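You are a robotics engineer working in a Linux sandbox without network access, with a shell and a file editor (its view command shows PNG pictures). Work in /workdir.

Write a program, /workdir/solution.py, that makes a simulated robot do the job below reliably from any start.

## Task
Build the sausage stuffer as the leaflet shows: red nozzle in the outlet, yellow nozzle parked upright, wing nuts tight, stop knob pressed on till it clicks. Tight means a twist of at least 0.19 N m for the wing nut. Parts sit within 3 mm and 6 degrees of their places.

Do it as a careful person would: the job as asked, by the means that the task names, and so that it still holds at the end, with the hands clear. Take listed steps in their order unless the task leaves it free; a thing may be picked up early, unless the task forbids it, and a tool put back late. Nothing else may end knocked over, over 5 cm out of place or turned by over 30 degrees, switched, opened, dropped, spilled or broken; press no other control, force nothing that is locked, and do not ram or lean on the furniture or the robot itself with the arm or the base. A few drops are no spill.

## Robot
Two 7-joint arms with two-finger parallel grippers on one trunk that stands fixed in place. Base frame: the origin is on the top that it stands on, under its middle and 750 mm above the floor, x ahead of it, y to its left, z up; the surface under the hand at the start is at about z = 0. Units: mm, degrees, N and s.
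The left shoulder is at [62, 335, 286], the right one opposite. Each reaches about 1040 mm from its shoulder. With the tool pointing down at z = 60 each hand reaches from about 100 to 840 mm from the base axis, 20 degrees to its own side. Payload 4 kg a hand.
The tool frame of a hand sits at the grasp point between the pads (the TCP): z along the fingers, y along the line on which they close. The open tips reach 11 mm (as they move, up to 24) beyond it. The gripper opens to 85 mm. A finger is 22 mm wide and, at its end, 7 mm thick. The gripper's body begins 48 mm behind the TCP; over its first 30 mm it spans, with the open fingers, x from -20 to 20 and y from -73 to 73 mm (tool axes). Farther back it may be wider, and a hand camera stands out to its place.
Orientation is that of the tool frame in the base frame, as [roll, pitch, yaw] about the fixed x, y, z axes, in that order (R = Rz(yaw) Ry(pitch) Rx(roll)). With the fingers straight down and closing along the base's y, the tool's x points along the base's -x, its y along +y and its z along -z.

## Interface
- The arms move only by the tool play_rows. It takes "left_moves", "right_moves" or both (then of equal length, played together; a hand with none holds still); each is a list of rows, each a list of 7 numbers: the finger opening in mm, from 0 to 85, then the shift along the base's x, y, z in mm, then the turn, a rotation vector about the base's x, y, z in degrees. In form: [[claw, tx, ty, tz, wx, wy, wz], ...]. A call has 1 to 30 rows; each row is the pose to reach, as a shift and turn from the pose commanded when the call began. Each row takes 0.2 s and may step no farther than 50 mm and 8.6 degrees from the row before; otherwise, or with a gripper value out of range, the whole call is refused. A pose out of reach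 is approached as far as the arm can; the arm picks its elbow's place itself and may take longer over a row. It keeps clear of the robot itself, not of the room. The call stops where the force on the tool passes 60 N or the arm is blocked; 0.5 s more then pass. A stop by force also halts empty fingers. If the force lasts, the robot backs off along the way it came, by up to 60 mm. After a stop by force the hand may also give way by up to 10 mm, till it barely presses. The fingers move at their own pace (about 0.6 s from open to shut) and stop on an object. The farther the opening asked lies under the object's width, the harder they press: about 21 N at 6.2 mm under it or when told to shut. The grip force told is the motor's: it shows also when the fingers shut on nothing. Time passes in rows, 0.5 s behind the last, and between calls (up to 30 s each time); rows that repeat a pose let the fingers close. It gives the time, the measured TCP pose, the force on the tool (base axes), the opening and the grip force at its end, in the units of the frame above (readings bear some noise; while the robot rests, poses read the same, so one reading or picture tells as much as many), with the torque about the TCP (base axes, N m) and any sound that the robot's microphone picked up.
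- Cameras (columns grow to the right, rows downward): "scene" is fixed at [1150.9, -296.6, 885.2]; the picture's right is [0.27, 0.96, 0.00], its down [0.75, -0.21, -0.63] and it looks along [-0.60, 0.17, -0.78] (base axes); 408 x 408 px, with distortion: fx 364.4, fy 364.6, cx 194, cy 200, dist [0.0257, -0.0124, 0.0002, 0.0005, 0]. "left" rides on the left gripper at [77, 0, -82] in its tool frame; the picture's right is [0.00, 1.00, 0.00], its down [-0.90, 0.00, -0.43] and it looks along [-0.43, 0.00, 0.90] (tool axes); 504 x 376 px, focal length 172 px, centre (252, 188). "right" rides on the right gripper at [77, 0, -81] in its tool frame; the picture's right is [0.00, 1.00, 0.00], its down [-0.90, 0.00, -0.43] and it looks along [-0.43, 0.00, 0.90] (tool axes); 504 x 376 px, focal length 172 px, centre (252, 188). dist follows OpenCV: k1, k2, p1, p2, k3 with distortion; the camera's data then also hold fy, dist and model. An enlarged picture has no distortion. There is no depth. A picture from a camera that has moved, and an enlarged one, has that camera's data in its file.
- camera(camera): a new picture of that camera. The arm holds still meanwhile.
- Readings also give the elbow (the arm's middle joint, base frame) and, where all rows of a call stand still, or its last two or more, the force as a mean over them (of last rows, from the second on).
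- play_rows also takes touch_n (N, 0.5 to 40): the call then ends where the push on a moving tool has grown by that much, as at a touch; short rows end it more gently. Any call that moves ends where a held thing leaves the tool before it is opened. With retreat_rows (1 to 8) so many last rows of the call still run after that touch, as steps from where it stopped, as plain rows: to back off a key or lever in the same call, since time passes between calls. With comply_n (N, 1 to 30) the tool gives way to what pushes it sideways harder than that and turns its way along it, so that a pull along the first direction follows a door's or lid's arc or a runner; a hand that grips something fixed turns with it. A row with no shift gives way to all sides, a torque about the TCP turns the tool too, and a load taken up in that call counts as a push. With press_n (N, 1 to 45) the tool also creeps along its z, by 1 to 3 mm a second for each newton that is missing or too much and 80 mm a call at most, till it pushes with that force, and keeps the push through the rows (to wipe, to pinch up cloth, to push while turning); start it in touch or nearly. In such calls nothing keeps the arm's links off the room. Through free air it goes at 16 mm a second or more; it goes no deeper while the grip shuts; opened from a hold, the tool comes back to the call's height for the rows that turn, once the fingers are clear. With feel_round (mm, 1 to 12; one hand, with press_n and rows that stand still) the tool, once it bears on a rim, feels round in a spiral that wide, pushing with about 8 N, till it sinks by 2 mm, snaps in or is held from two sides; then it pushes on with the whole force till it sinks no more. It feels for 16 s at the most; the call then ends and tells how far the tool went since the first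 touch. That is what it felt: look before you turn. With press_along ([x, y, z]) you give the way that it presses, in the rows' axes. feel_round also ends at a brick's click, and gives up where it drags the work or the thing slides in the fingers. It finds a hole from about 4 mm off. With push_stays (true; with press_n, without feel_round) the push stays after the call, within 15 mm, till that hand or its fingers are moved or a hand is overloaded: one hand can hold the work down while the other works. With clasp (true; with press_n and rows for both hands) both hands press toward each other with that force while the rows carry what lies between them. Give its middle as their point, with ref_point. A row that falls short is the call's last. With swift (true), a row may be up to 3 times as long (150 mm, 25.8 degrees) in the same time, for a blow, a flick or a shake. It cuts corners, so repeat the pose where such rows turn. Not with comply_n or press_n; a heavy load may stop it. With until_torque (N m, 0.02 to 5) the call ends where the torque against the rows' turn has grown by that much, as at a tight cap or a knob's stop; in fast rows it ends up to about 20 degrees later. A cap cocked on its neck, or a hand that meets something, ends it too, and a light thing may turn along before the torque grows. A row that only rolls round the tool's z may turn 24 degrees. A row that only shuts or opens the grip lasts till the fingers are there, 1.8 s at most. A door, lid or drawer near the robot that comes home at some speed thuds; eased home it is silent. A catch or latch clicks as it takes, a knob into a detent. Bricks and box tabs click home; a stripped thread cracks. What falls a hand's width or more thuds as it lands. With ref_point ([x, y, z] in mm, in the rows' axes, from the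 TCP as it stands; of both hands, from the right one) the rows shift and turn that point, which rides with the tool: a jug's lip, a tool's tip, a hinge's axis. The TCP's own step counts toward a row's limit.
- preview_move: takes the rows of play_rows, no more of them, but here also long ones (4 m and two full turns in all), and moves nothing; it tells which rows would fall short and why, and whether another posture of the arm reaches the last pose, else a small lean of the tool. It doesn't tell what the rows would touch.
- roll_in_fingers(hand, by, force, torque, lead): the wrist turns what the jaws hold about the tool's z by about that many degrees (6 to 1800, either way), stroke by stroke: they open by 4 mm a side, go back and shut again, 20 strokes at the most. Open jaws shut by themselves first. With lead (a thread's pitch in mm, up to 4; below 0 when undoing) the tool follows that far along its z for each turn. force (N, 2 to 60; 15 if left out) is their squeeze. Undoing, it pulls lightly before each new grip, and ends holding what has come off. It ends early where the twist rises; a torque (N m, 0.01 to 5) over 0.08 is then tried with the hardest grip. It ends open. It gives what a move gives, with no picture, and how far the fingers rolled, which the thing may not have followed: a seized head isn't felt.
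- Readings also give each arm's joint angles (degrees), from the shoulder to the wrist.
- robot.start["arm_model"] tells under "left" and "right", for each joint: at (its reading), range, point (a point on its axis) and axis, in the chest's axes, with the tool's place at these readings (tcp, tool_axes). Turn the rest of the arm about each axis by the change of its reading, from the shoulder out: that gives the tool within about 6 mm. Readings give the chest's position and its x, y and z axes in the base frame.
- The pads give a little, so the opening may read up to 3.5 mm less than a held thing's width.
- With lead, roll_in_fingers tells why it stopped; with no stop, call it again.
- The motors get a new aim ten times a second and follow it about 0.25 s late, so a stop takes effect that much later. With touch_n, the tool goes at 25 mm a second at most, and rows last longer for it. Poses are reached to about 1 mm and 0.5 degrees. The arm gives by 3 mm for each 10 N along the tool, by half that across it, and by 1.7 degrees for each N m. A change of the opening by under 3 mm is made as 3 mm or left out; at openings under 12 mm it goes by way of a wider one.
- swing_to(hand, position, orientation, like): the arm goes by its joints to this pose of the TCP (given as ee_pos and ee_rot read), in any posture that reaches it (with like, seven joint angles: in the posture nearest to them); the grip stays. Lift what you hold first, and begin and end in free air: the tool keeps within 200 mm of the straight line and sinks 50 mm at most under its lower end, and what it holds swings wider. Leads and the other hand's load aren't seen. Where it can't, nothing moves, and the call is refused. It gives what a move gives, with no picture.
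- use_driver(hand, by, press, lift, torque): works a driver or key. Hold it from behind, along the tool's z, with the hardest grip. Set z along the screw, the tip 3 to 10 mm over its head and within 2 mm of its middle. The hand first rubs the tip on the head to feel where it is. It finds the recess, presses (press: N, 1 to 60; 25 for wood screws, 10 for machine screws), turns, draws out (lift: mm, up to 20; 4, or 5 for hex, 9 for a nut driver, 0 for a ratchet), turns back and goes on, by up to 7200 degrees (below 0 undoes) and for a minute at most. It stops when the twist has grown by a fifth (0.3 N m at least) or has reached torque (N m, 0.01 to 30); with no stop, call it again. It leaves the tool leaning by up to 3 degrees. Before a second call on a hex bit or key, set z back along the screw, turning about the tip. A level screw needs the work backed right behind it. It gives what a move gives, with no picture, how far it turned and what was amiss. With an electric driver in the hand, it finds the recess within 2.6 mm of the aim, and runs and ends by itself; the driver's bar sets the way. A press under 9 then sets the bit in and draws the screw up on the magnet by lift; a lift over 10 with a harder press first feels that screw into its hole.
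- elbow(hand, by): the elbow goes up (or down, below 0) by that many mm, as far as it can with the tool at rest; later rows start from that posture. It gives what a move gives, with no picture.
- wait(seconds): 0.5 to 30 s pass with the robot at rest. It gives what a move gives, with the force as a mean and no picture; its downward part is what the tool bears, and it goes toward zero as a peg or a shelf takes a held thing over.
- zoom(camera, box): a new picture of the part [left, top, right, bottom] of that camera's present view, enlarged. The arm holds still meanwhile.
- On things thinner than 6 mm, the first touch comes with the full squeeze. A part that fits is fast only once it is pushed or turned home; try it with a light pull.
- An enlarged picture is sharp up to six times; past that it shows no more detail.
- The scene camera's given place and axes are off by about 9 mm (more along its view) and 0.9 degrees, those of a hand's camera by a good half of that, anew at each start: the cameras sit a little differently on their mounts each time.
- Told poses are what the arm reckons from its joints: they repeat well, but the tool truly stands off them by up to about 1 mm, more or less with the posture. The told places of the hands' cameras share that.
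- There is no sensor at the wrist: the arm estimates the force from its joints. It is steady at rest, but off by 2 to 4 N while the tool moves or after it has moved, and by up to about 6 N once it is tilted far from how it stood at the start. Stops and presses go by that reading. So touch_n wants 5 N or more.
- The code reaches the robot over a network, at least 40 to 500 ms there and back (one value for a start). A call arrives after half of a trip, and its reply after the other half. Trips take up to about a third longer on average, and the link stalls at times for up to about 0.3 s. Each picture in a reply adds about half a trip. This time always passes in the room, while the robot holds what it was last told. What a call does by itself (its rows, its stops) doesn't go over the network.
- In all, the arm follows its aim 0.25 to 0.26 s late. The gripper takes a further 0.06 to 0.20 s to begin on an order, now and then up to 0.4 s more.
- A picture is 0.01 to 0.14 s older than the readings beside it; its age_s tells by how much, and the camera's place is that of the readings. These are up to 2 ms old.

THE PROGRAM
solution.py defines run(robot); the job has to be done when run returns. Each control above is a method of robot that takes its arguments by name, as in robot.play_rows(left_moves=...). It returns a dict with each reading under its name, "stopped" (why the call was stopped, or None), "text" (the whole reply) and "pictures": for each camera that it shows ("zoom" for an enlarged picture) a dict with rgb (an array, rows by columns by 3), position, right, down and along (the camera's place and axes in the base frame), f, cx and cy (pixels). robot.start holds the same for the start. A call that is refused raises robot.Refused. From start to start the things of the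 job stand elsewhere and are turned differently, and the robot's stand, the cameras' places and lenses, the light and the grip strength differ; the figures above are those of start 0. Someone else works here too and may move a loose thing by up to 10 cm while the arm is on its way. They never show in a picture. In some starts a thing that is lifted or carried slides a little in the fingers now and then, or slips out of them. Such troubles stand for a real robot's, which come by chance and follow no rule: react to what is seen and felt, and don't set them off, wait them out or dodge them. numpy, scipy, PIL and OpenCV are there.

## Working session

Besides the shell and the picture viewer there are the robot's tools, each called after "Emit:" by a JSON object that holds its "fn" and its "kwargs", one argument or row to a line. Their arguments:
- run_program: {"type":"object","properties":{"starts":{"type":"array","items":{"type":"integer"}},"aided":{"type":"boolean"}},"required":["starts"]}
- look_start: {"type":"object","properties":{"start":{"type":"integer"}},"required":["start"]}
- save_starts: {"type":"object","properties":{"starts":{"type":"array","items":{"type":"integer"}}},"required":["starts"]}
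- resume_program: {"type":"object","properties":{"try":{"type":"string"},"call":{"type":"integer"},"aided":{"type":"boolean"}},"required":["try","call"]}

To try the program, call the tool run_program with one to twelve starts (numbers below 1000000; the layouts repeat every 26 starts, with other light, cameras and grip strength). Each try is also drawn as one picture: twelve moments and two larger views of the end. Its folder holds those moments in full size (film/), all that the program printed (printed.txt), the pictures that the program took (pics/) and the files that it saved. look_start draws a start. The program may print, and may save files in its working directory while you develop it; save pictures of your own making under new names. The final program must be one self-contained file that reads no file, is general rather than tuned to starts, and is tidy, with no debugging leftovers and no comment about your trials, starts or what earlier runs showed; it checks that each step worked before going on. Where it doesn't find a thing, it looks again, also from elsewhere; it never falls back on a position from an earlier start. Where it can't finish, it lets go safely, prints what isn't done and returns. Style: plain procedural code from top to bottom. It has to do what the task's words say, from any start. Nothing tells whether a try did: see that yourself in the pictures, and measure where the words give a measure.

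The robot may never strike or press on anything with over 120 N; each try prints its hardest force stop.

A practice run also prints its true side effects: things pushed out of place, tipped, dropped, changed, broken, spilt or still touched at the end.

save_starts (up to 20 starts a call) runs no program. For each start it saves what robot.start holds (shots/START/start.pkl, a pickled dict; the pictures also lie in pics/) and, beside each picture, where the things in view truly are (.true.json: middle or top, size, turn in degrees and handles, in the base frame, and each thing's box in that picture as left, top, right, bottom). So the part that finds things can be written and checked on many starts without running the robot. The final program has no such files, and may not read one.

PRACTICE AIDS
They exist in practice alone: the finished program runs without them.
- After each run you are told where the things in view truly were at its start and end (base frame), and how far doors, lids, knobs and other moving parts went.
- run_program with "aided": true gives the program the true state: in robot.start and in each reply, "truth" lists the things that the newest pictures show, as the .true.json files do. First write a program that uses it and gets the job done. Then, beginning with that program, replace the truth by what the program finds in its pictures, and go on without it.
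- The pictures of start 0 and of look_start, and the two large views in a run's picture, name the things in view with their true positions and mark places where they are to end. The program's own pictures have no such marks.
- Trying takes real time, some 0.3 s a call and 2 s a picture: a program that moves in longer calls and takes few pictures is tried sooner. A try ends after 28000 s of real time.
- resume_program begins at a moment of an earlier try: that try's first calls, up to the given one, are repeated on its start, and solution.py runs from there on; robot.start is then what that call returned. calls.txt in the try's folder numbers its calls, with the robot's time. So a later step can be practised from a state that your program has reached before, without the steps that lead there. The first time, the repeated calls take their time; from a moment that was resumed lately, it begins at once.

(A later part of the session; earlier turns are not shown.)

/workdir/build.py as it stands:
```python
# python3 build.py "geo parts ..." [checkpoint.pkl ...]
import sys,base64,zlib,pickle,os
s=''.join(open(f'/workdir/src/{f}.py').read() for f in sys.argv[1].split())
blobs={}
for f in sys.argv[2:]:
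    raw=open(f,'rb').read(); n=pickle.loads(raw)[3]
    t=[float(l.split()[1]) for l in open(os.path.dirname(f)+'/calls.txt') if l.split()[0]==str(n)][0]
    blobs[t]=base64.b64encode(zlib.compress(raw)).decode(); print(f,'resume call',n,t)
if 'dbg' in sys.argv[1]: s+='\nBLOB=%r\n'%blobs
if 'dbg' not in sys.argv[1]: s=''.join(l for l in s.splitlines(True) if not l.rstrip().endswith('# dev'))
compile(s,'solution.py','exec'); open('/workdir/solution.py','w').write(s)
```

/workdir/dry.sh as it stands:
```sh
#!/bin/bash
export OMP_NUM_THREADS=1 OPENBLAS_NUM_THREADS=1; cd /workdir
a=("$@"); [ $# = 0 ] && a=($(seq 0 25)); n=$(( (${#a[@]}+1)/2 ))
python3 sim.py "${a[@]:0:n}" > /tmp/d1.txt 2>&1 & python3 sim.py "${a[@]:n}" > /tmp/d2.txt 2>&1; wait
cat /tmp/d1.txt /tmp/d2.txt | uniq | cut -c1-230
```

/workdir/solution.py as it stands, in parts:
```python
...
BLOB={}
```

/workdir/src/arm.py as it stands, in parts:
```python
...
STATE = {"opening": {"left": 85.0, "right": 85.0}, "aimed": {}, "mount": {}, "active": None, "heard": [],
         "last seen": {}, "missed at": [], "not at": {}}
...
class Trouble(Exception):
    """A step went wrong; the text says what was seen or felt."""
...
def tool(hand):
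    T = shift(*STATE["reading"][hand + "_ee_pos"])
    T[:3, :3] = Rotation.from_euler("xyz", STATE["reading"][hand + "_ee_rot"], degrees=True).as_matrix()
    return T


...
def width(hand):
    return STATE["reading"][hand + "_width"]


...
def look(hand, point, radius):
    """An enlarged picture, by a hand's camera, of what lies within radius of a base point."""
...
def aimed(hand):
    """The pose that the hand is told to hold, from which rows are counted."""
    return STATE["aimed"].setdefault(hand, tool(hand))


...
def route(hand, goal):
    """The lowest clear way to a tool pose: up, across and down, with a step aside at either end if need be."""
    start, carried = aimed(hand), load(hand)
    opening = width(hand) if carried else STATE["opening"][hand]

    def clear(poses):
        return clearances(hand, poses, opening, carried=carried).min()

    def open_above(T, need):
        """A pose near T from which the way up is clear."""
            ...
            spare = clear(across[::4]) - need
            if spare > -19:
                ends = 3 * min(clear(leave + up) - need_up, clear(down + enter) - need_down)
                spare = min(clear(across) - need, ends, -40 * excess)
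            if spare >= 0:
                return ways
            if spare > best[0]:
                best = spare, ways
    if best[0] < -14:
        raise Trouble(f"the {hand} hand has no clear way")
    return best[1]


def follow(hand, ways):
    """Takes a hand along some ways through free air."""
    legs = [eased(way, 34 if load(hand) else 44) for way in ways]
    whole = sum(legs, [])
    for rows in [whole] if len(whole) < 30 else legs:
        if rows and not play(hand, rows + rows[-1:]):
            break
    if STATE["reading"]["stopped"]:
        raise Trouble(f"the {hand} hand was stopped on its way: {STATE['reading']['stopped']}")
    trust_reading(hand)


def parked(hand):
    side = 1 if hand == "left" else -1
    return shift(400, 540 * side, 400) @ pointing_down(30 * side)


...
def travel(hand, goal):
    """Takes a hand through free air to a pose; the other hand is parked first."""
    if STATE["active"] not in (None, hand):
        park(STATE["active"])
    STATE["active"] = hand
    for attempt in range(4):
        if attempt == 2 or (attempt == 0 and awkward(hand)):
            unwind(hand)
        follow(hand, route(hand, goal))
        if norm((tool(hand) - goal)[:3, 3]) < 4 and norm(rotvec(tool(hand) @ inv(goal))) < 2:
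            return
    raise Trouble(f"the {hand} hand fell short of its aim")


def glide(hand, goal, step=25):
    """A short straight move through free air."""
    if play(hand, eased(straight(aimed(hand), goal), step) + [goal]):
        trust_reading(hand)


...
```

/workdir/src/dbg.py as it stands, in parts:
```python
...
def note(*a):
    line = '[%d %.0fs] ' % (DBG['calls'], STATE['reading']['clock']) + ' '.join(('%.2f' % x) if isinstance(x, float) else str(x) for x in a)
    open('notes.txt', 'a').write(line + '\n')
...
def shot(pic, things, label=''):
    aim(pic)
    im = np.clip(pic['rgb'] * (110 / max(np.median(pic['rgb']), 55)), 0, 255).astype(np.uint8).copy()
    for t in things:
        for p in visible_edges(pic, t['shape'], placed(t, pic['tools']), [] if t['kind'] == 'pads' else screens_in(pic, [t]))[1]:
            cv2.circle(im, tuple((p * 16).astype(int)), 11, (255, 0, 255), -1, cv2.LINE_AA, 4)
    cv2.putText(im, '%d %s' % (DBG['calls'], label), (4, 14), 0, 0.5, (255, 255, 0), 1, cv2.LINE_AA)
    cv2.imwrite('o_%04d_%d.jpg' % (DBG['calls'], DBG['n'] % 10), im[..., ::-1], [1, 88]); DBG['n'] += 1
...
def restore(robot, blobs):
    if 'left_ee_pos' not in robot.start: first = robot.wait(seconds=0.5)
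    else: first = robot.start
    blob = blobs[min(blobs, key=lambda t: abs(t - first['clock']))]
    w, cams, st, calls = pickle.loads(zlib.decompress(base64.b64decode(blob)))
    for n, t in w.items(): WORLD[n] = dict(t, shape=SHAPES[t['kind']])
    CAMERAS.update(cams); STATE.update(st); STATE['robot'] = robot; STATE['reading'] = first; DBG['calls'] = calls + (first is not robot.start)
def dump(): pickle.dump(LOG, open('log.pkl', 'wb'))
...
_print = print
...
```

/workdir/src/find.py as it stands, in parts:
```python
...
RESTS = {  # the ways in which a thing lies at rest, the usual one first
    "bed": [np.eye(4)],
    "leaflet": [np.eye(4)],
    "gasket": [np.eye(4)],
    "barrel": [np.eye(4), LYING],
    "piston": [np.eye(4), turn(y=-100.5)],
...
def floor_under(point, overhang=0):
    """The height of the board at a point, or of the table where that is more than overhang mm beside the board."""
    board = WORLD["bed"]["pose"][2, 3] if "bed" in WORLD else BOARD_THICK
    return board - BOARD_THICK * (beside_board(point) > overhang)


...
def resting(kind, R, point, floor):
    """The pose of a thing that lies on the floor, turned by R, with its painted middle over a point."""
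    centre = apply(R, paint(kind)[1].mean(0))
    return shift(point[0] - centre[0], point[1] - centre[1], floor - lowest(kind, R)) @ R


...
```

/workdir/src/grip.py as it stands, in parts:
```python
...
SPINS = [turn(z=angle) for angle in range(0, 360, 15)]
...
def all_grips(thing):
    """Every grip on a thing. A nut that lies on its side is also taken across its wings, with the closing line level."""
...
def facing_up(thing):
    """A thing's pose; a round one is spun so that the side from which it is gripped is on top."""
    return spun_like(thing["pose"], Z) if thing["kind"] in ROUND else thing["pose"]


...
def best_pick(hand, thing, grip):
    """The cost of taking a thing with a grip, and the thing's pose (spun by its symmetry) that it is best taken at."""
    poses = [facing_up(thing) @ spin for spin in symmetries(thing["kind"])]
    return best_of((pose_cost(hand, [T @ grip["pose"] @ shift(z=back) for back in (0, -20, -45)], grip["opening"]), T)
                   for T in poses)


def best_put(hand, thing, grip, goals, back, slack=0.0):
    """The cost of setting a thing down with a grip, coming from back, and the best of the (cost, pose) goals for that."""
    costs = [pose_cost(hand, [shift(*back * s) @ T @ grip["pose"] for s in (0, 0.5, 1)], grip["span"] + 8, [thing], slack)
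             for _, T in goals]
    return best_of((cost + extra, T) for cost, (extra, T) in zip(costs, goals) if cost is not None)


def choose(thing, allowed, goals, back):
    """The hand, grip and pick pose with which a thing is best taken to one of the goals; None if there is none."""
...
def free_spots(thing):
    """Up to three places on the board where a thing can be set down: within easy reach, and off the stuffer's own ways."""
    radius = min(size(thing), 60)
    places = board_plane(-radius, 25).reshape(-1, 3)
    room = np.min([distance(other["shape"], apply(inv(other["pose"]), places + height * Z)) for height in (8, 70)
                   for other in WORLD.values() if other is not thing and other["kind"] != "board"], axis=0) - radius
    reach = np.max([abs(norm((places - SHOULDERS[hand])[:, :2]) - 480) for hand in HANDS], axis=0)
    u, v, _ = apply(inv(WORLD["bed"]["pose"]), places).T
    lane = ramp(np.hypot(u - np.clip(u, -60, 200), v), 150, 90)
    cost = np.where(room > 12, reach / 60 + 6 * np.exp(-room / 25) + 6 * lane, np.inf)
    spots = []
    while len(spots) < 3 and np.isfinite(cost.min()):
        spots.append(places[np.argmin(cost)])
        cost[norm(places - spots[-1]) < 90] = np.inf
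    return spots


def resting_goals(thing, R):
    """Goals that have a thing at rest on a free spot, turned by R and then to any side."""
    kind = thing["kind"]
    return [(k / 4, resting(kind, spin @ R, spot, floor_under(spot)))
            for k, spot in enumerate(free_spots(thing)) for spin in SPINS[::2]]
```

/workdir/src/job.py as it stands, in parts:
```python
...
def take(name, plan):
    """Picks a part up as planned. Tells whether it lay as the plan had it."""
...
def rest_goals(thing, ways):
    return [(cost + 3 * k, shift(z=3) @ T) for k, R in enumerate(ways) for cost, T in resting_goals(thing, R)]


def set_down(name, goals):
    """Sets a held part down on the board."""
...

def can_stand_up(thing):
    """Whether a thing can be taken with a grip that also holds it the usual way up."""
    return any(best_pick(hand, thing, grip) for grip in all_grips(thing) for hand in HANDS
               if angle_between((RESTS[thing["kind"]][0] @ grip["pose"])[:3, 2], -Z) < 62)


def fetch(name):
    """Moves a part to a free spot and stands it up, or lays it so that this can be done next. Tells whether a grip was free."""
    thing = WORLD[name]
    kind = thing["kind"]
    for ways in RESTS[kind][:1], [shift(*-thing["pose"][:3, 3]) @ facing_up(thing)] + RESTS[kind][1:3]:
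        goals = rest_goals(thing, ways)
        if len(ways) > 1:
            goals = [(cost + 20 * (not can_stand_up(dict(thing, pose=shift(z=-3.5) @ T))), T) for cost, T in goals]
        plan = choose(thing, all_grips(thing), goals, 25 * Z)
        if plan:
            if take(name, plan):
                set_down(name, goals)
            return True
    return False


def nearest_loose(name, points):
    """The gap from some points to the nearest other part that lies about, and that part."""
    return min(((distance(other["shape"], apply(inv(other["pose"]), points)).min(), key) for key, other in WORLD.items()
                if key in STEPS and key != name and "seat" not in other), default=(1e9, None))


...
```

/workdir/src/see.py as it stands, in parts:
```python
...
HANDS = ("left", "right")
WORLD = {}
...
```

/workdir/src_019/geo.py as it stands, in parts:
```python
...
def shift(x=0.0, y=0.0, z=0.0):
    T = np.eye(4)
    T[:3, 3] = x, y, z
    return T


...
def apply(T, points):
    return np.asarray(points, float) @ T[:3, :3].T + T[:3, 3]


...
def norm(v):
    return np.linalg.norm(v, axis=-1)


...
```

```bash
cd /workdir && python3 - <<'E'
p='src/arm.py'; s=open(p).read()
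s=s.replace('''    if best[0] < -14:
        raise Trouble(f"the {hand} hand has no clear way")
    return best[1]
''','''    return best[1] if best[0] > -14 else None
''')
s=s.replace('''    """Takes a hand along some ways through free air."""
''','''    """Takes a hand along some ways through free air."""
    if not ways:
        raise Trouble(f"the {hand} hand has no clear way")
''')
s=s.replace('''        follow(hand, route(hand, goal))
        if norm''','''        follow(hand, route(hand, goal) or route(hand, parked(hand)))
        if norm''')
s=s.replace('''"""The lowest clear way to a tool pose: up, across and down, with a step aside at either end if need be."""''','''"""The lowest clear way to a tool pose, if any: up, across and down, with a step aside at either end if need be."""''')
open(p,'w').write(s)
p='src/job.py'; s=open(p).read()
a=s.index('def can_stand_up'); b=s.index('def nearest_loose')
s=s[:a]+'''def fetch(name):
    """Moves a part to a free spot and stands it up, or lays it so that this can be done next. Tells whether a grip was free."""
    thing = WORLD[name]
    goals = rest_goals(thing, RESTS[thing["kind"]][:1])
    plan = choose(thing, all_grips(thing), goals, 25 * Z)
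    if not plan:
        handy = [(hand, grip) for hand in HANDS for grip in all_grips(thing) if best_put(hand, thing, grip, goals, 25 * Z)]
        goals = [(cost + 20 * (not any(best_pick(hand, dict(thing, pose=shift(z=-4) @ T), grip) for hand, grip in handy)), T)
                 for cost, T in rest_goals(thing, [shift(*-thing["pose"][:3, 3]) @ facing_up(thing)])]
        plan = choose(thing, all_grips(thing), goals, 25 * Z)
    if plan and take(name, plan):
        set_down(name, goals)
    return bool(plan)


'''+s[b:]
s=s.replace("shift(z=-4) @ T), grip)","shift(z=-3.3) @ T), grip)")
open(p,'w').write(s)
p='src/grip.py'; s=open(p).read()
s=s.replace('"""Up to three places on','"""Some places on').replace('while len(spots) < 3 and np.isfinite(cost.min())','while len(spots) < 7 and np.isfinite(cost.min())').replace('cost[norm(places - spots[-1]) < 90] = np.inf','cost[norm(places - spots[-1]) < 80] = np.inf')
s=s.replace('''        spots.append(places[np.argmin(cost)])
        cost[norm(places - spots[-1]) < 80] = np.inf
''','''        spots.append((cost.min() / 3, places[np.argmin(cost)]))
        cost[norm(places - spots[-1][1]) < 80] = np.inf
''')
s=s.replace('''    return [(k / 4, resting(kind, spin @ R, spot, floor_under(spot)))
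            for k, spot in enumerate(free_spots(thing)) for spin in SPINS[::2]]''','''    return [(cost, resting(kind, spin @ R, spot, floor_under(spot))) for cost, spot in free_spots(thing) for spin in SPINS[::2]]''')
s=s.replace('"""Some places on the board where a thing can be set down: within easy reach, and off the stuffer\'s own ways."""','"""Some (cost, place) where a thing can be set down on the board: within easy reach, and off the stuffer\'s own ways."""')
open(p,'w').write(s)
E
export OMP_NUM_THREADS=1 OPENBLAS_NUM_THREADS=1
(for i in 1 2 3 4; do python3 t13.py $i barrel piston nut_1; done > /tmp/e1.txt 2>&1 & for i in 2 4 5 6; do python3 t13.py $i gasket head washer_1 knob crank red_nozzle fork yellow_nozzle; done > /tmp/e2.txt 2>&1; wait); cat /tmp/e1.txt /tmp/e2.txt | cut -c1-160 | awk 'NF>11 || /FAIL/' ; cat /tmp/e1.txt /tmp/e2.txt | wc -l
```

```text
ok 10 barrel 1 [222. -89.] cpu 2 baL:11.0/46    STRAIN left 1.1043039805639303 [458.17   8.83 273.28  52.38 126.46 -21.7 ];   STRAIN le
ok 13 nut 1 2 [-170.  -18.] cpu 47 nuR:8.6/0 nuL:11.9/30 nuR:3.0/0 
ok 16 nut 1 3 [ -94. -130.] cpu 52 nuR:8.9/0 nuR:14.6/29 nuR:2.6/0 
ok 20 nut 1 2 [ 207. -102.] cpu 47 nuR:9.7/0 nuL:12.5/29 nuL:2.7/0 
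ok 23 nut 1 3 [-135. -102.] cpu 53 nuL:8.9/0 nuR:13.1/29 nuR:2.7/0 
ok 24 nut 1 1 [ -50. -138.] cpu 6 nuL:8.4/17 nuL:3.8/0 
ok 4 nut 1 3 [-143.  -71.] cpu 55 nuR:8.8/0 nuL:13.8/29 nuR:2.9/0 
ok 8 nut 1 2 [-118.   69.] cpu 45 nuR:9.5/0 nuR:12.2/29 nuR:2.6/0 
ok 20 red nozzle 2 [ 207. -102.] cpu 7 yeR:1.9/0 reR:1.6/12 
FAIL 11 red nozzle 3 [-161.   91.] cpu 11 reL:8.3/45 red nozzle: the left hand fell short of its aim;
ok 5 yellow nozzle 1 [165.  59.] cpu 52 yeL:10.7/14 yeL:10.4/37 yeR:1.1/0 
FAIL 9 fork 0 [-94.  44.] cpu 16  fork: no grip on the fork is free;
ok 12 yellow nozzle 1 [248.  -2.] cpu 61 yeR:6.8/0 yeR:9.7/37 yeR:1.1/0 
FAIL 19 fork 1 [146.  72.] cpu 23  fork: no grip on the fork is free;
ok 19 yellow nozzle 1 [146.  72.] cpu 60 yeR:7.3/0 yeL:11.2/52 yeR:1.1/0 
96
```

```bash
cd /workdir && ./dry.sh | cut -c1-150 | awk '!/^[0-9]+ clock/ || NF>20' ; python3 build.py "geo parts see find arm grip scene job dbg"; cp -r src src_023
```

```text
(no output)
```

Emit:
{"fn": "run_program", "kwargs": {
  "starts": [158,172,168,164,169,156,175,178]
}}

```text
start 158: the program ran to its end; ended at 958 s after 372 calls; force stops 0; side effects: none; picture: runs/023_start158/film.png
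truly, at the start (base frame, mm): barrel gasket middle [755.0, -295.0, 23.0], turned 135.0 degrees; stuffer barrel middle [543.0, -169.0, 72.0], turned 42.0 degrees; stuffer piston middle [634.0, -244.0, 104.0], turned -41.0 degrees; gear head middle [194.0, 130.0, 38.0], turned -99.0 degrees; thick washer middle [668.0, -32.0, 22.0], turned 135.0 degrees; thick washer middle [629.0, 7.0, 22.0], turned 135.0 degrees; stuffer crank middle [732.0, -137.0, 25.0], turned 135.0 degrees; wide nozzle middle [338.0, 278.0, 34.0], turned 169.0 degrees; thin nozzle middle [392.0, 160.0, 70.0], turned -140.0 degrees; nozzle fork middle [503.0, 133.0, 47.0], turned 135.0 degrees; wing nut middle [584.0, 140.0, 11.0], turned 165.0 degrees; wing nut middle [340.0, -148.0, 8.0], turned 136.0 degrees; stop knob middle [652.0, 74.0, 13.0], turned 131.0 degrees; sausage stuffer leaflet middle [467.0, -412.0, 133.0], turned 136.0 degrees; stuffer bed middle [445.0, -49.0, 113.0], turned 135.0 degrees; stuffer board middle [484.0, -25.0, 16.0], turned 135.0 degrees
truly, at the end (base frame, mm): barrel gasket middle [460.0, -64.0, 65.0], turned -133.0 degrees; stuffer barrel middle [459.0, -64.0, 128.0], turned 60.0 degrees; stuffer piston middle [460.0, -64.0, 167.0], turned -13.0 degrees; gear head middle [474.0, -78.0, 208.0], turned 135.0 degrees; thick washer middle [413.0, -110.0, 200.0], turned -157.0 degrees; thick washer middle [506.0, -17.0, 200.0], turned 111.0 degrees; stuffer crank middle [732.0, -137.0, 25.0], turned 135.0 degrees; wide nozzle middle [338.0, 278.0, 34.0], turned 179.0 degrees; thin nozzle middle [392.0, 160.0, 70.0], turned -140.0 degrees; nozzle fork middle [503.0, 133.0, 47.0], turned 135.0 degrees; wing nut middle [413.0, -111.0, 212.0], turned 125.0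 degrees; wing nut middle [345.0, -141.0, 15.0], turned 149.0 degrees; stop knob middle [652.0, 74.0, 13.0], turned 131.0 degrees; stuffer bed middle [445.0, -49.0, 113.0], turned 135.0 degrees; stuffer board middle [485.0, -25.0, 16.0], turned 135.0 degrees
385 nut 1: it is not where it was seen
563 nut 2: no grip on the nut is free
658 nut 2: the fingers shut to 17 mm on it, not to 37
694 nut 2: it is not where it was seen
769 nut 2: no grip on the nut is free
864 nut 2: no grip on the nut is free
(name, lambda: advance(name), 8)
                          ~~~~~~~^^^^^^
  File "solution.py", line 2114, in advance
    search(next(iter(STATE["last seen"]), name))
    ~~~~~~^^^^^^^^^^^^^^^^^^^^^^^^^^^^^^^^^^^^^^
  File "solution.py", line 1454, in search
    pics = [pic for hand in HANDS for pic in survey(hand, shares[hand], twist)[0]]
                                             ~~~~~~^^^^^^^^^^^^^^^^^^^^^^^^^^^
  File "solution.py", line 2208, in survey
    if twist: raise RuntimeError('dev: long search')
              ^^^^^^^^^^^^^^^^^^^^^^^^^^^^^^^^^^^^^^
RuntimeError: dev: long search

end 956

start 172: the program ran to its end; ended at 836 s after 281 calls; force stops 0; side effects: none; picture: runs/023_start172/film.png
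truly, at the start (base frame, mm): barrel gasket middle [755.0, -295.0, 23.0], turned 135.0 degrees; stuffer barrel middle [639.0, -217.0, 72.0], turned 20.0 degrees; stuffer piston middle [696.0, -377.0, 104.0], turned -44.0 degrees; gear head middle [293.0, 107.0, 38.0], turned 72.0 degrees; thick washer middle [668.0, -32.0, 22.0], turned 135.0 degrees; thick washer middle [629.0, 7.0, 22.0], turned 135.0 degrees; stuffer crank middle [732.0, -137.0, 25.0], turned 135.0 degrees; wide nozzle middle [338.0, 278.0, 34.0], turned 169.0 degrees; thin nozzle middle [114.0, 192.0, 70.0], turned 56.0 degrees; nozzle fork middle [503.0, 133.0, 47.0], turned 135.0 degrees; wing nut middle [641.0, 96.0, 11.0], turned -19.0 degrees; wing nut middle [585.0, 155.0, 8.0], turned 135.0 degrees; stop knob middle [832.0, -241.0, 26.0], turned 34.0 degrees; sausage stuffer leaflet middle [445.0, -423.0, 133.0], turned 135.0 degrees; stuffer bed middle [445.0, -49.0, 113.0], turned 135.0 degrees; stuffer board middle [484.0, -25.0, 16.0], turned 135.0 degrees
truly, at the end (base frame, mm): barrel gasket middle [459.0, -63.0, 65.0], turned 161.0 degrees; stuffer barrel middle [460.0, -63.0, 128.0], turned 50.0 degrees; stuffer piston middle [460.0, -64.0, 167.0], turned -17.0 degrees; gear head middle [474.0, -78.0, 208.0], turned 135.0 degrees; thick washer middle [413.0, -110.0, 200.0], turned -169.0 degrees; thick washer middle [507.0, -17.0, 200.0], turned 144.0 degrees; stuffer crank middle [732.0, -137.0, 25.0], turned 135.0 degrees; wide nozzle middle [338.0, 278.0, 34.0], turned 169.0 degrees; thin nozzle middle [114.0, 192.0, 70.0], turned 56.0 degrees; nozzle fork middle [591.0, 50.0, 14.0], turned 29.0 degrees; wing nut middle [413.0, -110.0, 213.0], turned 130.0 degrees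; wing nut middle [575.0, 145.0, 13.0], turned 155.0 degrees; stop knob middle [832.0, -241.0, 26.0], turned 34.0 degrees; sausage stuffer leaflet middle [445.0, -423.0, 133.0], turned 135.0 degrees
154 barrel: it is not where it was seen
552 nut 2: the fingers shut to 17 mm on it, not to 37
562 nut 2: it is not where it was seen
632 nut 2: no grip on the nut is free
670 nut 2: no grip on the nut is free
710 nut 2: no grip on the nut is free
749 nut 2: no grip on the nut is free
789 nut 2: there is no headway with it
801 nut 2: no grip on the nut is free
833 Stopped: gave up on the nut 2. Not done: nut 2, tightening, knob, crank, red nozzle, fork, yellow nozzle.
end 836

start 168: the program ran to its end; ended at 1190 s after 464 calls; force stops 0; side effects: none; picture: runs/023_start168/film.png
truly, at the start (base frame, mm): barrel gasket middle [755.0, -224.0, 23.0], turned 135.0 degrees; stuffer barrel middle [645.0, -160.0, 72.0], turned -138.0 degrees; stuffer piston middle [661.0, -300.0, 104.0], turned 135.0 degrees; gear head middle [254.0, 184.0, 38.0], turned 103.0 degrees; thick washer middle [668.0, 39.0, 22.0], turned 135.0 degrees; thick washer middle [629.0, 78.0, 22.0], turned 135.0 degrees; stuffer crank middle [732.0, -66.0, 25.0], turned 135.0 degrees; wide nozzle middle [338.0, 348.0, 34.0], turned 169.0 degrees; thin nozzle middle [137.0, 300.0, 70.0], turned -127.0 degrees; nozzle fork middle [503.0, 204.0, 47.0], turned 135.0 degrees; wing nut middle [458.0, 327.0, 15.0], turned -37.0 degrees; wing nut middle [528.0, -70.0, 23.0], turned -93.0 degrees; stop knob middle [564.0, -116.0, 26.0], turned 179.0 degrees; sausage stuffer leaflet middle [471.0, -321.0, 133.0], turned 135.0 degrees; stuffer bed middle [445.0, 22.0, 113.0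], turned 135.0 degrees; stuffer board middle [484.0, 46.0, 16.0], turned 135.0 degrees
truly, at the end (base frame, mm): barrel gasket middle [460.0, 7.0, 65.0], turned -138.0 degrees; stuffer barrel middle [460.0, 8.0, 128.0], turned -108.0 degrees; stuffer piston middle [459.0, 8.0, 167.0], turned -179.0 degrees; gear head middle [474.0, -6.0, 208.0], turned 135.0 degrees; thick washer middle [413.0, -39.0, 200.0], turned 24.0 degrees; thick washer middle [506.0, 55.0, 200.0], turned -162.0 degrees; stuffer crank middle [530.0, -62.0, 180.0], turned 135.0 degrees; wide nozzle middle [376.0, 90.0, 46.0], turned -124.0 degrees; thin nozzle middle [452.0, 101.0, 84.0], turned 36.0 degrees; nozzle fork middle [394.0, 74.0, 61.0], turned -45.0 degrees; wing nut middle [506.0, 54.0, 212.0], turned 108.0 degrees; wing nut middle [413.0, -39.0, 212.0], turned 98.0 degrees; stop knob middle [459.0, 8.0, 261.0], turned -172.0 degrees; sausage stuffer leaflet middle [471.0, -321.0, 133.0], turned 135.0 degrees
end 1190

start 164: the program ran to its end; ended at 897 s after 440 calls; force stops 0; side effects: none; picture: runs/023_start164/film.png
truly, at the start (base frame, mm): barrel gasket middle [755.0, -295.0, 23.0], turned 135.0 degrees; stuffer barrel middle [598.0, -158.0, 72.0], turned -47.0 degrees; stuffer piston middle [661.0, -371.0, 104.0], turned 135.0 degrees; gear head middle [261.0, 139.0, 38.0], turned 108.0 degrees; thick washer middle [668.0, -32.0, 22.0], turned 135.0 degrees; thick washer middle [629.0, 7.0, 22.0], turned 135.0 degrees; stuffer crank middle [732.0, -137.0, 25.0], turned 135.0 degrees; wide nozzle middle [338.0, 278.0, 34.0], turned 169.0 degrees; thin nozzle middle [368.0, 63.0, 70.0], turned 117.0 degrees; nozzle fork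 middle [503.0, 133.0, 47.0], turned 135.0 degrees; wing nut middle [674.0, -232.0, 23.0], turned 70.0 degrees; wing nut middle [281.0, -54.0, 23.0], turned 24.0 degrees; stop knob middle [544.0, 17.0, 26.0], turned -25.0 degrees; sausage stuffer leaflet middle [468.0, -394.0, 133.0], turned 136.0 degrees; stuffer bed middle [445.0, -49.0, 113.0], turned 135.0 degrees; stuffer board middle [484.0, -25.0, 16.0], turned 135.0 degrees
truly, at the end (base frame, mm): barrel gasket middle [460.0, -64.0, 65.0], turned -135.0 degrees; stuffer barrel middle [459.0, -63.0, 128.0], turned -41.0 degrees; stuffer piston middle [458.0, -63.0, 167.0], turned 165.0 degrees; gear head middle [473.0, -77.0, 208.0], turned 135.0 degrees; thick washer middle [412.0, -110.0, 200.0], turned -160.0 degrees; thick washer middle [505.0, -16.0, 200.0], turned 150.0 degrees; stuffer crank middle [529.0, -133.0, 180.0], turned 135.0 degrees; wide nozzle middle [376.0, 20.0, 46.0], turned -51.0 degrees; thin nozzle middle [451.0, 30.0, 84.0], turned 146.0 degrees; nozzle fork middle [394.0, 3.0, 61.0], turned 135.0 degrees; wing nut middle [506.0, -17.0, 212.0], turned 137.0 degrees; wing nut middle [413.0, -110.0, 212.0], turned 32.0 degrees; stop knob middle [458.0, -63.0, 261.0], turned 154.0 degrees; sausage stuffer leaflet middle [468.0, -394.0, 133.0], turned 136.0 degrees
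end 897

start 169: the program ran to its end; ended at 1088 s after 476 calls; force stops 0; side effects: none; picture: runs/023_start169/film.png
truly, at the start (base frame, mm): barrel gasket middle [754.0, -436.0, 23.0], turned 135.0 degrees; stuffer barrel middle [646.0, -366.0, 72.0], turned 9.0 degrees; stuffer piston middle [661.0, -513.0, 104.0], turned 135.0 degrees; gear head middle [266.0, -13.0, 38.0], turned -1.0 degrees; thick washer middle [668.0, -173.0, 22.0], turned 135.0 degrees; thick washer middle [629.0, -134.0, 22.0], turned 135.0 degrees; stuffer crank middle [732.0, -279.0, 25.0], turned 135.0 degrees; wide nozzle middle [338.0, 136.0, 34.0], turned 169.0 degrees; thin nozzle middle [520.0, -45.0, 70.0], turned 52.0 degrees; nozzle fork middle [503.0, -8.0, 47.0], turned 135.0 degrees; wing nut middle [474.0, 112.0, 11.0], turned 52.0 degrees; wing nut middle [237.0, -177.0, 12.0], turned -89.0 degrees; stop knob middle [543.0, -273.0, 26.0], turned 148.0 degrees; sausage stuffer leaflet middle [416.0, -532.0, 133.0], turned 134.0 degrees; stuffer bed middle [445.0, -190.0, 113.0], turned 135.0 degrees; stuffer board middle [484.0, -166.0, 16.0], turned 135.0 degrees
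truly, at the end (base frame, mm): barrel gasket middle [458.0, -206.0, 65.0], turned -134.0 degrees; stuffer barrel middle [459.0, -205.0, 128.0], turned 26.0 degrees; stuffer piston middle [458.0, -205.0, 167.0], turned 173.0 degrees; gear head middle [473.0, -219.0, 208.0], turned 134.0 degrees; thick washer middle [412.0, -251.0, 200.0], turned -152.0 degrees; thick washer middle [506.0, -159.0, 200.0], turned 146.0 degrees; stuffer crank middle [528.0, -275.0, 180.0], turned 134.0 degrees; wide nozzle middle [377.0, -122.0, 46.0], turned -17.0 degrees; thin nozzle middle [452.0, -112.0, 84.0], turned 106.0 degrees; nozzle fork middle [394.0, -139.0, 61.0], turned 134.0 degrees; wing nut middle [412.0, -252.0, 212.0], turned -167.0 degrees; wing nut middle [506.0, -159.0, 212.0], turned -67.0 degrees; stop knob middle [458.0, -205.0, 261.0], turned 149.0 degrees; sausage stuffer leaflet middle [416.0, -532.0, 133.0], turned 134.0 degrees
598 nut 2: it is not where it was seen
end 1088

start 156: the program ran to its end; ended at 1028 s after 466 calls; force stops 0; side effects: none; picture: runs/023_start156/film.png
truly, at the start (base frame, mm): barrel gasket middle [755.0, -365.0, 23.0], turned 135.0 degrees; stuffer barrel middle [608.0, -308.0, 72.0], turned 51.0 degrees; stuffer piston middle [827.0, -258.0, 104.0], turned -54.0 degrees; gear head middle [201.0, 127.0, 38.0], turned -64.0 degrees; thick washer middle [668.0, -102.0, 22.0], turned 135.0 degrees; thick washer middle [629.0, -63.0, 22.0], turned 135.0 degrees; stuffer crank middle [732.0, -208.0, 25.0], turned 135.0 degrees; wide nozzle middle [338.0, 207.0, 34.0], turned 169.0 degrees; thin nozzle middle [383.0, 125.0, 70.0], turned 131.0 degrees; nozzle fork middle [503.0, 63.0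, 47.0], turned 135.0 degrees; wing nut middle [524.0, 41.0, 23.0], turned 111.0 degrees; wing nut middle [560.0, 105.0, 11.0], turned 77.0 degrees; stop knob middle [530.0, -28.0, 26.0], turned -12.0 degrees; stuffer bed middle [445.0, -119.0, 113.0], turned 135.0 degrees; sausage stuffer leaflet middle [431.0, -487.0, 133.0], turned 133.0 degrees; stuffer board middle [484.0, -95.0, 16.0], turned 135.0 degrees
truly, at the end (base frame, mm): barrel gasket middle [459.0, -134.0, 65.0], turned -127.0 degrees; stuffer barrel middle [460.0, -135.0, 128.0], turned 84.0 degrees; stuffer piston middle [459.0, -134.0, 167.0], turned -27.0 degrees; gear head middle [474.0, -148.0, 208.0], turned 135.0 degrees; thick washer middle [413.0, -181.0, 200.0], turned -163.0 degrees; thick washer middle [507.0, -88.0, 200.0], turned 148.0 degrees; stuffer crank middle [530.0, -204.0, 180.0], turned 135.0 degrees; wide nozzle middle [376.0, -51.0, 46.0], turned -8.0 degrees; thin nozzle middle [451.0, -40.0, 84.0], turned 161.0 degrees; nozzle fork middle [394.0, -68.0, 61.0], turned -45.0 degrees; wing nut middle [413.0, -181.0, 212.0], turned -8.0 degrees; wing nut middle [506.0, -87.0, 212.0], turned 173.0 degrees; stop knob middle [459.0, -134.0, 261.0], turned -1.0 degrees; sausage stuffer leaflet middle [431.0, -487.0, 133.0], turned 133.0 degrees
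367 nut 1: it is not where it was seen
end 1028

start 175: the program ran to its end; ended at 895 s after 456 calls; force stops 0; side effects: none; picture: runs/023_start175/film.png
truly, at the start (base frame, mm): barrel gasket middle [719.0, -259.0, 23.0], turned 135.0 degrees; stuffer barrel middle [798.0, -166.0, 72.0], turned -136.0 degrees; stuffer piston middle [626.0, -336.0, 104.0], turned 135.0 degrees; gear head middle [172.0, 186.0, 38.0], turned -47.0 degrees; thick washer middle [633.0, 4.0, 22.0], turned 135.0 degrees; thick washer middle [594.0, 43.0, 22.0], turned 135.0 degrees; stuffer crank middle [696.0, -102.0, 25.0], turned 135.0 degrees; wide nozzle middle [302.0, 313.0, 34.0], turned 169.0 degrees; thin nozzle middle [315.0, 200.0, 70.0], turned 45.0 degrees; nozzle fork middle [468.0, 169.0, 47.0], turned 135.0 degrees; wing nut middle [407.0, 340.0, 11.0], turned -121.0 degrees; wing nut middle [431.0, 289.0, 11.0], turned 90.0 degrees; stop knob middle [652.0, -193.0, 26.0], turned -101.0 degrees; sausage stuffer leaflet middle [402.0, -357.0, 133.0], turned 137.0 degrees; stuffer bed middle [409.0, -13.0, 113.0], turned 135.0 degrees; stuffer board middle [449.0, 11.0, 16.0], turned 135.0 degrees
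truly, at the end (base frame, mm): barrel gasket middle [425.0, -28.0, 65.0], turned -133.0 degrees; stuffer barrel middle [424.0, -27.0, 128.0], turned -107.0 degrees; stuffer piston middle [423.0, -27.0, 167.0], turned 177.0 degrees; gear head middle [438.0, -41.0, 208.0], turned 135.0 degrees; thick washer middle [377.0, -74.0, 200.0], turned 81.0 degrees; thick washer middle [471.0, 20.0, 200.0], turned 122.0 degrees; stuffer crank middle [494.0, -97.0, 180.0], turned 135.0 degrees; wide nozzle middle [342.0, 56.0, 46.0], turned -130.0 degrees; thin nozzle middle [416.0, 65.0, 84.0], turned 64.0 degrees; nozzle fork middle [358.0, 38.0, 61.0], turned 135.0 degrees; wing nut middle [471.0, 19.0, 212.0], turned -82.0 degrees; wing nut middle [377.0, -74.0, 212.0], turned 111.0 degrees; stop knob middle [423.0, -27.0, 261.0], turned -128.0 degrees; sausage stuffer leaflet middle [402.0, -357.0, 133.0], turned 137.0 degrees
end 895

start 178: the program ran to its end; ended at 953 s after 448 calls; force stops 0; side effects: none; picture: runs/023_start178/film.png
truly, at the start (base frame, mm): barrel gasket middle [719.0, -330.0, 23.0], turned 135.0 degrees; stuffer barrel middle [535.0, -283.0, 72.0], turned -159.0 degrees; stuffer piston middle [795.0, -254.0, 104.0], turned -94.0 degrees; gear head middle [170.0, 133.0, 38.0], turned -64.0 degrees; thick washer middle [633.0, -67.0, 22.0], turned 135.0 degrees; thick washer middle [594.0, -28.0, 22.0], turned 135.0 degrees; stuffer crank middle [696.0, -172.0, 25.0], turned 135.0 degrees; wide nozzle middle [302.0, 242.0, 34.0], turned 169.0 degrees; thin nozzle middle [458.0, 157.0, 70.0], turned 135.0 degrees; nozzle fork middle [468.0, 98.0, 47.0], turned 135.0 degrees; wing nut middle [764.0, -113.0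, 11.0], turned -137.0 degrees; wing nut middle [596.0, -223.0, 23.0], turned 22.0 degrees; stop knob middle [383.0, 88.0, 26.0], turned -6.0 degrees; stuffer bed middle [409.0, -84.0, 113.0], turned 135.0 degrees; sausage stuffer leaflet middle [406.0, -456.0, 133.0], turned 126.0 degrees; stuffer board middle [449.0, -60.0, 16.0], turned 135.0 degrees
truly, at the end (base frame, mm): barrel gasket middle [424.0, -97.0, 65.0], turned 114.0 degrees; stuffer barrel middle [423.0, -99.0, 128.0], turned -136.0 degrees; stuffer piston middle [423.0, -99.0, 167.0], turned -72.0 degrees; gear head middle [438.0, -113.0, 208.0], turned 135.0 degrees; thick washer middle [377.0, -145.0, 200.0], turned -153.0 degrees; thick washer middle [470.0, -53.0, 200.0], turned 156.0 degrees; stuffer crank middle [493.0, -169.0, 180.0], turned 135.0 degrees; wide nozzle middle [341.0, -15.0, 46.0], turned -101.0 degrees; thin nozzle middle [416.0, -6.0, 84.0], turned -177.0 degrees; nozzle fork middle [357.0, -33.0, 61.0], turned -45.0 degrees; wing nut middle [377.0, -145.0, 212.0], turned 170.0 degrees; wing nut middle [471.0, -52.0, 212.0], turned 180.0 degrees; stop knob middle [423.0, -99.0, 261.0], turned -90.0 degrees; sausage stuffer leaflet middle [406.0, -456.0, 133.0], turned 126.0 degrees
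end 953
```

```bash
cd /workdir; python3 an.py 023 168 164 169 156 175 178 | cut -c1-330
```

```text
== 023_start156 [466 1028s] end cpu 196
   [187 367s] confirm nut 1 [14.53 -2.57 -0.26 1.41 -0.19 8.25] 0.00 [336.28 70.12 -0.02 -0.01 -0.01 -96.79]
   [187 367s] PRINT nut 1: it is not where it was seen
   [437 961s] slide fork short 23.27 F [0.5 1.6 1.2] w 25.90
   [438 981s] play_rows the right tool went since the first touch: [0.1, -2.1, -24.2] | stopped in row 2 (right hand): it sank and bears again, or is held from two sides; th
   gas 1.18/0.7/0, bar 1.05/0.4/0, pis 1.11/1.7/0, hea 0.96/0.3/0, was1 0.93/0.9/0, was2 0.93/0.8/0, (set nut), (set nut), <snap | stopp>, kno 1.01/1.1/0, cra 0.99/3.9/2, TAMP, cra 0.77/1.2/3, red 1.10/0.6/3, for 1.14/1.4/2, yel 1.09/1.4/0
   strokes 1 1 1 1 1 1 1 1 1 1 1 2 2 2 2 2 2 2 2 2 2 2 | 2:43! 1:28!
== 023_start164 [440 897s] end cpu 159
   [43 67s] found barrel 0.71 [-164.95 -32.09 0.57 -0.25 -0.37 -126.02]
   gas 1.20/0.8/0, bar 0.96/0.3/0, pis 0.90/1.5/0, hea 0.91/0.1/0, was1 0.89/1.2/0, was2 0.90/0.6/1, <snap | stopp>, kno 0.90/1.2/0, cra 0.94/4.2/3, TAMP, cra 0.79/1.1/2, (set yellow), red 1.11/0.4/2, for 1.20/1.7/2, yel 1.13/0.7/0
   strokes 1 1 1 1 1 1 1 1 1 1 2 2 2 2 2 2 2 2 2 2 2 | 2:78! 1:151 2:2! 1:27!
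== 023_start168 [464 1190s] end cpu 239
   [43 91s] found nut 2 0.65 [228.38 -218.44 -3.79 57.26 2.28 7.49]
   [138 328s] confirm washer 1 [-1.97 0.27 7.42 0.09 0.31 0. ] 0.98 [-125.12 -171.15 7.55 -0.02 0.25 -3.96]
   [161 379s] confirm washer 2 [1.2 -0.04 7.19 0.01 -0.18 -0. ] 0.99 [-69.58 -169.77 7.74 0.17 -0.02 151.72]
   [267 673s] held nut [0.26 0.4 -0.84] [-0.72 0.78 -3.16] 1.17
   gas 1.17/1.7/0, bar 1.05/0.3/0, pis 0.73/1.1/0, hea 0.87/0.4/0, was1 0.94/0.3/0, was2 0.95/0.7/0, (set nut), <snap | stopp>, kno 0.85/0.7/0, cra 1.03/4.5/3, TAMP, cra 0.75/1.0/2, red 1.06/0.9/3, for 1.12/1.3/2, yel 1.06/1.5/0
   strokes 1 1 1 1 1 1 1 1 1 1 2 2 2 2 2 2 2 2 2 2 | 2 1:170 2:37! 1:40!
== 023_start169 [476 1088s] end cpu 168
   [263 598s] confirm nut 2 [6.1 -6.7 -0.03 -0.15 0.23 20.85] 0.16 [348.51 64.29 0.06 -0.09 0.03 95.86]
   [263 598s] PRINT nut 2: it is not where it was seen
   gas 1.19/0.6/0, bar 1.00/0.3/0, pis 0.83/1.2/0, hea 0.87/0.3/0, was1 0.92/0.7/0, was2 0.92/0.8/0, (set nut), (set nut), <snap | stopp>, kno 0.98/1.1/0, cra 0.90/3.6/2, TAMP, cra 0.77/1.0/2, red 1.05/1.1/2, for 1.07/0.7/1, yel 1.11/0.7/1
   strokes 1 1 1 1 1 1 1 1 1 1 2 2 2 2 2 2 2 2 2 2 2 | 2:87! 1:150 2:0! 1:30!
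== 023_start175 [456 895s] end cpu 143
   [155 289s] confirm washer 2 [1.25 0.25 7.26 -0.03 0.04 -0. ] 0.99 [-70.16 -170.11 7.74 -0.12 0.05 122.79]
   [383 768s] play_rows right hand out of reach, approached as far as the arm can: row 22 (row 22: the arm would meet the other arm; short by 6.0 mm and 2.0 degrees)
   [431 844s] slide fork short 24.05 F [1.8 1.4 1.5] w 26.00
   [432 854s] play_rows the right tool went since the first touch: [0.9, 3.8, -24.0] | stopped in row 2 (right hand): it sank and bears again, or is held from two sides; the
   gas 1.18/1.1/0, bar 1.06/0.3/0, pis 0.77/1.0/0, hea 0.96/0.5/0, was1 0.94/0.7/0, was2 0.89/0.4/0, (set nut), <snap | stopp>, kno 0.89/0.4/0, cra 0.93/4.8/2, TAMP, cra 0.77/1.6/2, red 1.09/1.8/2, for 1.23/1.5/3, yel 1.10/1.4/0
   strokes 1 1 1 1 1 1 1 1 1 1 1 2 2 2 2 2 2 2 2 2 2 2 | 2:45! 1:12!
== 023_start178 [448 953s] end cpu 213
   [423 893s] slide fork short 2.12 F [0.1 -0.3 7.9] w 25.90
   [438 918s] line yellow nozzle held [1.65 -0.51 -3.63] [0.48 1. -0. ] 1.02 bed [-0.25 -0.2 0.34] 0.73
   [442 925s] slide yellow nozzle short 3.16 F [-0.4 -0.1 8.6] w 12.80
   [443 942s] play_rows the right tool went since the first touch: [0.3, -0.1, -0.9]
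   [444 944s] slide yellow nozzle short 2.16 F [-0.4 0.6 14.3] w 12.80
   gas 1.19/1.2/1, bar 0.95/0.7/0, pis 1.03/1.5/0, hea 0.91/0.2/1, was1 0.93/0.4/0, was2 0.94/0.5/0, (set nut), <snap>, kno 0.89/1.2/0, cra 0.93/5.1/2, TAMP, cra 0.76/0.6/2, red 1.06/1.1/3, for 1.07/2.2/1, yel 1.07/2.1/1
   strokes 1 1 1 1 1 1 1 1 1 1 1 2 2 2 2 2 2 2 2 2 2 2 | 2:42! 1:41!
```

```bash
cd /workdir && for s in 158 172; do echo == $s; grep "found nut\|found knob" runs/023_start$s/notes.txt | head -3| sed 's/  */ /g'; sed -n '/checkpoint nut 2/,$p' runs/023_start$s/notes.txt | sed 's/  */ /g' | cut -c1-170 | head -32; done
```

```text
== 158
[43 76s] found knob 0.72 [ -37.02 -219.97 -1.07 66.25 -71.07 66.35]
[43 76s] found nut 1 1.07 [ 56.75 -232.48 -12.35 -0.14 0.28 29.21]
[43 76s] found nut 2 0.84 [ 25.63 134.59 -6.62 -56.39 -83.38 -84.42]
[262 563s] checkpoint nut 2 cpu 177
[262 563s] PRINT nut 2: no grip on the nut is free
[268 607s] found nut 2 1.03 [ 25.02 134.35 -4.15 -56.1 -82.37 -82.56]
[268 607s] take nut 2 left cost 13.67 span 37.20 lean 1.75
[272 650s] confirm nut 2 [ 0.24 1.39 -0.06 -1.05 -0.96 -0.34] 1.17 [ 26.27 134.32 -3.47 -57.36 -82.67 -83.41]
[275 655s] confirm nut 2 [-0.44 0.37 0.13 0.31 -0.45 -0.41] 0.98 [ 26.76 134.46 -3.76 -57.32 -83.46 -83.3 ]
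[277 658s] width 16.70 off [ 0.19 0.58 0.59 -0.32 0.06 -0.04] F [-0.4 -0.1 2.4]
[277 658s] PRINT nut 2: the fingers shut to 17 mm on it, not to 37
[280 663s] take nut 2 left cost 11.40 span 37.09 lean 0.66
[282 694s] confirm nut 2 [-2.97 10.5 -2.11 -4.18 -1.54 -0.01] 0.23 [ 37.69 132.55 -2.99 -61.2 -82.02 -86.43]
[282 694s] PRINT nut 2: it is not where it was seen
[290 714s] found nut 2 0.55 [ 26.28 127.37 -3.04 -0.83 85.99 154.34]
[314 769s] found nut 2 0.50 [-341.65 -266.64 -3.14 111.65 -4.86 95.54]
[314 769s] PRINT nut 2: no grip on the nut is free
[319 809s] found nut 2 0.59 [ 25.2 121.95 9.06 16.85 -72.75 -133.86]
[343 864s] found nut 2 0.59 [-342.35 -267.15 -2.88 113.34 -3.54 95.87]
[343 864s] PRINT nut 2: no grip on the nut is free
[348 902s] found nut 2 0.61 [ 32.72 130.05 -2.71 19.08 -71.9 -130.2 ]
[372 956s] found nut 2 0.43 [-337.97 -260.95 -2.88 102.62 -15.59 89.99]
[372 956s] Traceback (most recent call last):
 File "solution.py", line 2218, in run
 _run(robot)
 ~~~~^^^^^^^
 File "solution.py", line 2150, in run
 mount(to_do[0])
 ~~~~~^^^^^^^^^^
 File "solution.py", line 2201, in mount
 _mount(name)
 ~~~~~~^^^^^^
 File "solution.py", line 2128, in mount
 keep_at(name, lambda: advance(name), 8)
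 ~~~~~~~^^^^^^^^^^^^^^^^^^^^^^^^^^^^^^^^
== 172
[43 86s] found knob 1.11 [-389.32 -136.52 -0.06 -0.2 -0.03 -133.11]
[43 86s] found nut 1 1.05 [ -16.5 -240.41 -12.36 -0.03 0.24 25.41]
[43 86s] found nut 2 0.95 [ 65.37 -231.56 -4.57 76.69 -53.25 53.65]
[227 533s] checkpoint nut 2 cpu 95
[227 533s] take nut 2 left cost 11.73 span 36.92 lean 28.86
[229 542s] confirm nut 2 [-1.33 -0.2 1.18 -1. 0.2 0.07] 1.15 [ 66.02 -233.46 -3.23 57.26 84. -84.33]
[232 548s] confirm nut 2 [ 0.23 0.02 -0.68 0.23 0.46 0.24] 1.15 [ 65.95 -232.78 -3.46 57.94 84.02 -84.21]
[234 552s] width 16.80 off [-0.06 -0.44 0.63 -0.14 0.24 0.02] F [1. 1. 2.5]
[234 552s] PRINT nut 2: the fingers shut to 17 mm on it, not to 37
[237 558s] take nut 2 left cost 11.55 span 36.97 lean 29.76
[239 562s] confirm nut 2 [ 0.26 -1.93 -4.25 2.01 0.76 -0.09] 0.18 [ 64.04 -228.54 -3.04 59.76 83.4 -85.79]
[239 562s] PRINT nut 2: it is not where it was seen
[244 574s] found nut 2 1.01 [ 65.98 -229.33 7.47 -175.7 -31.66 -5.09]
[244 574s] take fork left cost 2.55 span 26 lean 1.95
[246 607s] confirm fork [-0.98 0. 0.42 0.23 0.63 -0.01] 1.24 [ 110.05 -169.98 -0.33 -4.03 0.11 179.89]
[249 613s] confirm fork [-0.19 -0. -0.15 0.07 0.02 -0.08] 1.26 [ 110.25 -169.98 -0.47 -4.06 0.22 179.8 ]
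[251 617s] width 25.90 off [-0.52 0.61 0.28 0.02 0.01 0.03] F [-2.5 0.2 0.2]
[256 628s] set down fork [ 12.26 -147.95 -0.95 0.04 0.11 -134.74] [ 11.97 -148.14 3.04 -0.01 -0.02 -134.92]
[258 632s] PRINT nut 2: no grip on the nut is free
[263 670s] found nut 2 0.99 [ 65.66 -229.09 7.53 -177.06 -32.08 -4.34]
[263 670s] PRINT nut 2: no grip on the nut is free
[268 710s] found nut 2 0.96 [ 65.72 -229.3 7.31 -176.5 -32.05 -4.46]
[268 710s] PRINT nut 2: no grip on the nut is free
[273 749s] found nut 2 0.97 [ 65.97 -229.33 7.68 -176.73 -32.06 -4.44]
[273 749s] PRINT nut 2: no grip on the nut is free
[278 789s] found nut 2 0.97 [ 65.73 -229.18 7.61 -176.71 -32.09 -4.42]
[278 789s] PRINT nut 2: there is no headway with it
[279 801s] PRINT nut 2: no grip on the nut is free
[280 833s] PRINT Stopped: gave up on the nut 2. Not done: nut 2, tightening, knob, crank, red nozzle, fork, yellow nozzle.
[281 836s] end cpu 352
```

```bash
cd /workdir && cat > src/ex4.py <<'E'
def run(robot):
    restore(robot, BLOB); STATE['aimed'].clear(); h='left'; STATE['opening'][h]=0; del WORLD['nut 2']
    try:
        shot(look(h, apply(tool(h),[0,0,12]), 35), [], 'grip')
        glide(h, shift(z=40)@aimed(h), 10)
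        note(width(h))
        shot(look(h, apply(tool(h),[0,0,12]), 35), [], 'lifted')
    except Exception: _print(traceback.format_exc()[-600:])
    dump()
E
python3 build.py "geo parts see find arm grip scene job dbg ex4" runs/023_start172/cp_nut_2.pkl runs/023_start158/cp_nut_2.pkl; grep -h "width" runs/023_start1{56,64,68}/notes.txt | grep "width 1[678]" | cut -c1-30 | tr '\n' ' '
```

```text
runs/023_start172/cp_nut_2.pkl resume call 227 533.7
runs/023_start158/cp_nut_2.pkl resume call 262 563.6
[198 388s] width 18.00 off [ 0 [276 589s] width 18.00 off [-0 [174 307s] width 18.00 off [ 0 [237 452s] width 18.00 off [ 0 [203 488s] width 18.10 off [ 0 [262 661s] width 18.10 off [-1 
```

Emit:
{"fn": "resume_program", "kwargs": {
  "try": "023_start172",
  "call": 234
}}

```text
start 172: the program ran to its end; ended at 556 s after 3 calls; force stops 0; side effects: ww stuffer nut2 is still touched; picture: runs/024_start172/film.png
truly, at the start (base frame, mm): barrel gasket middle [755.0, -295.0, 23.0], turned 135.0 degrees; stuffer barrel middle [639.0, -217.0, 72.0], turned 20.0 degrees; stuffer piston middle [696.0, -377.0, 104.0], turned -44.0 degrees; gear head middle [293.0, 107.0, 38.0], turned 72.0 degrees; thick washer middle [668.0, -32.0, 22.0], turned 135.0 degrees; thick washer middle [629.0, 7.0, 22.0], turned 135.0 degrees; stuffer crank middle [732.0, -137.0, 25.0], turned 135.0 degrees; wide nozzle middle [338.0, 278.0, 34.0], turned 169.0 degrees; thin nozzle middle [114.0, 192.0, 70.0], turned 56.0 degrees; nozzle fork middle [503.0, 133.0, 47.0], turned 135.0 degrees; wing nut middle [641.0, 96.0, 11.0], turned -19.0 degrees; wing nut middle [585.0, 155.0, 8.0], turned 135.0 degrees; stop knob middle [832.0, -241.0, 26.0], turned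 34.0 degrees; sausage stuffer leaflet middle [445.0, -423.0, 133.0], turned 135.0 degrees; stuffer bed middle [445.0, -49.0, 113.0], turned 135.0 degrees; stuffer board middle [484.0, -25.0, 16.0], turned 135.0 degrees
truly, at the end (base frame, mm): barrel gasket middle [459.0, -63.0, 65.0], turned 161.0 degrees; stuffer barrel middle [460.0, -63.0, 128.0], turned 50.0 degrees; stuffer piston middle [460.0, -64.0, 167.0], turned -17.0 degrees; gear head middle [474.0, -78.0, 208.0], turned 135.0 degrees; thick washer middle [413.0, -110.0, 200.0], turned -169.0 degrees; thick washer middle [507.0, -17.0, 200.0], turned 144.0 degrees; stuffer crank middle [732.0, -137.0, 25.0], turned 135.0 degrees; wide nozzle middle [338.0, 278.0, 34.0], turned 169.0 degrees; thin nozzle middle [114.0, 192.0, 70.0], turned 56.0 degrees; nozzle fork middle [503.0, 133.0, 47.0], turned 135.0 degrees; wing nut middle [413.0, -110.0, 213.0], turned 130.0 degrees; wing nut middle [579.0, 149.0, 51.0], turned 149.0 degrees; stop knob middle [832.0, -241.0, 26.0], turned 34.0 degrees; stuffer board middle [484.0, -25.0, 16.0], turned 135.0 degrees; stuffer bed middle [445.0, -49.0, 113.0], turned 135.0 degrees; sausage stuffer leaflet middle [445.0, -423.0, 133.0], turned 135.0 degrees
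```

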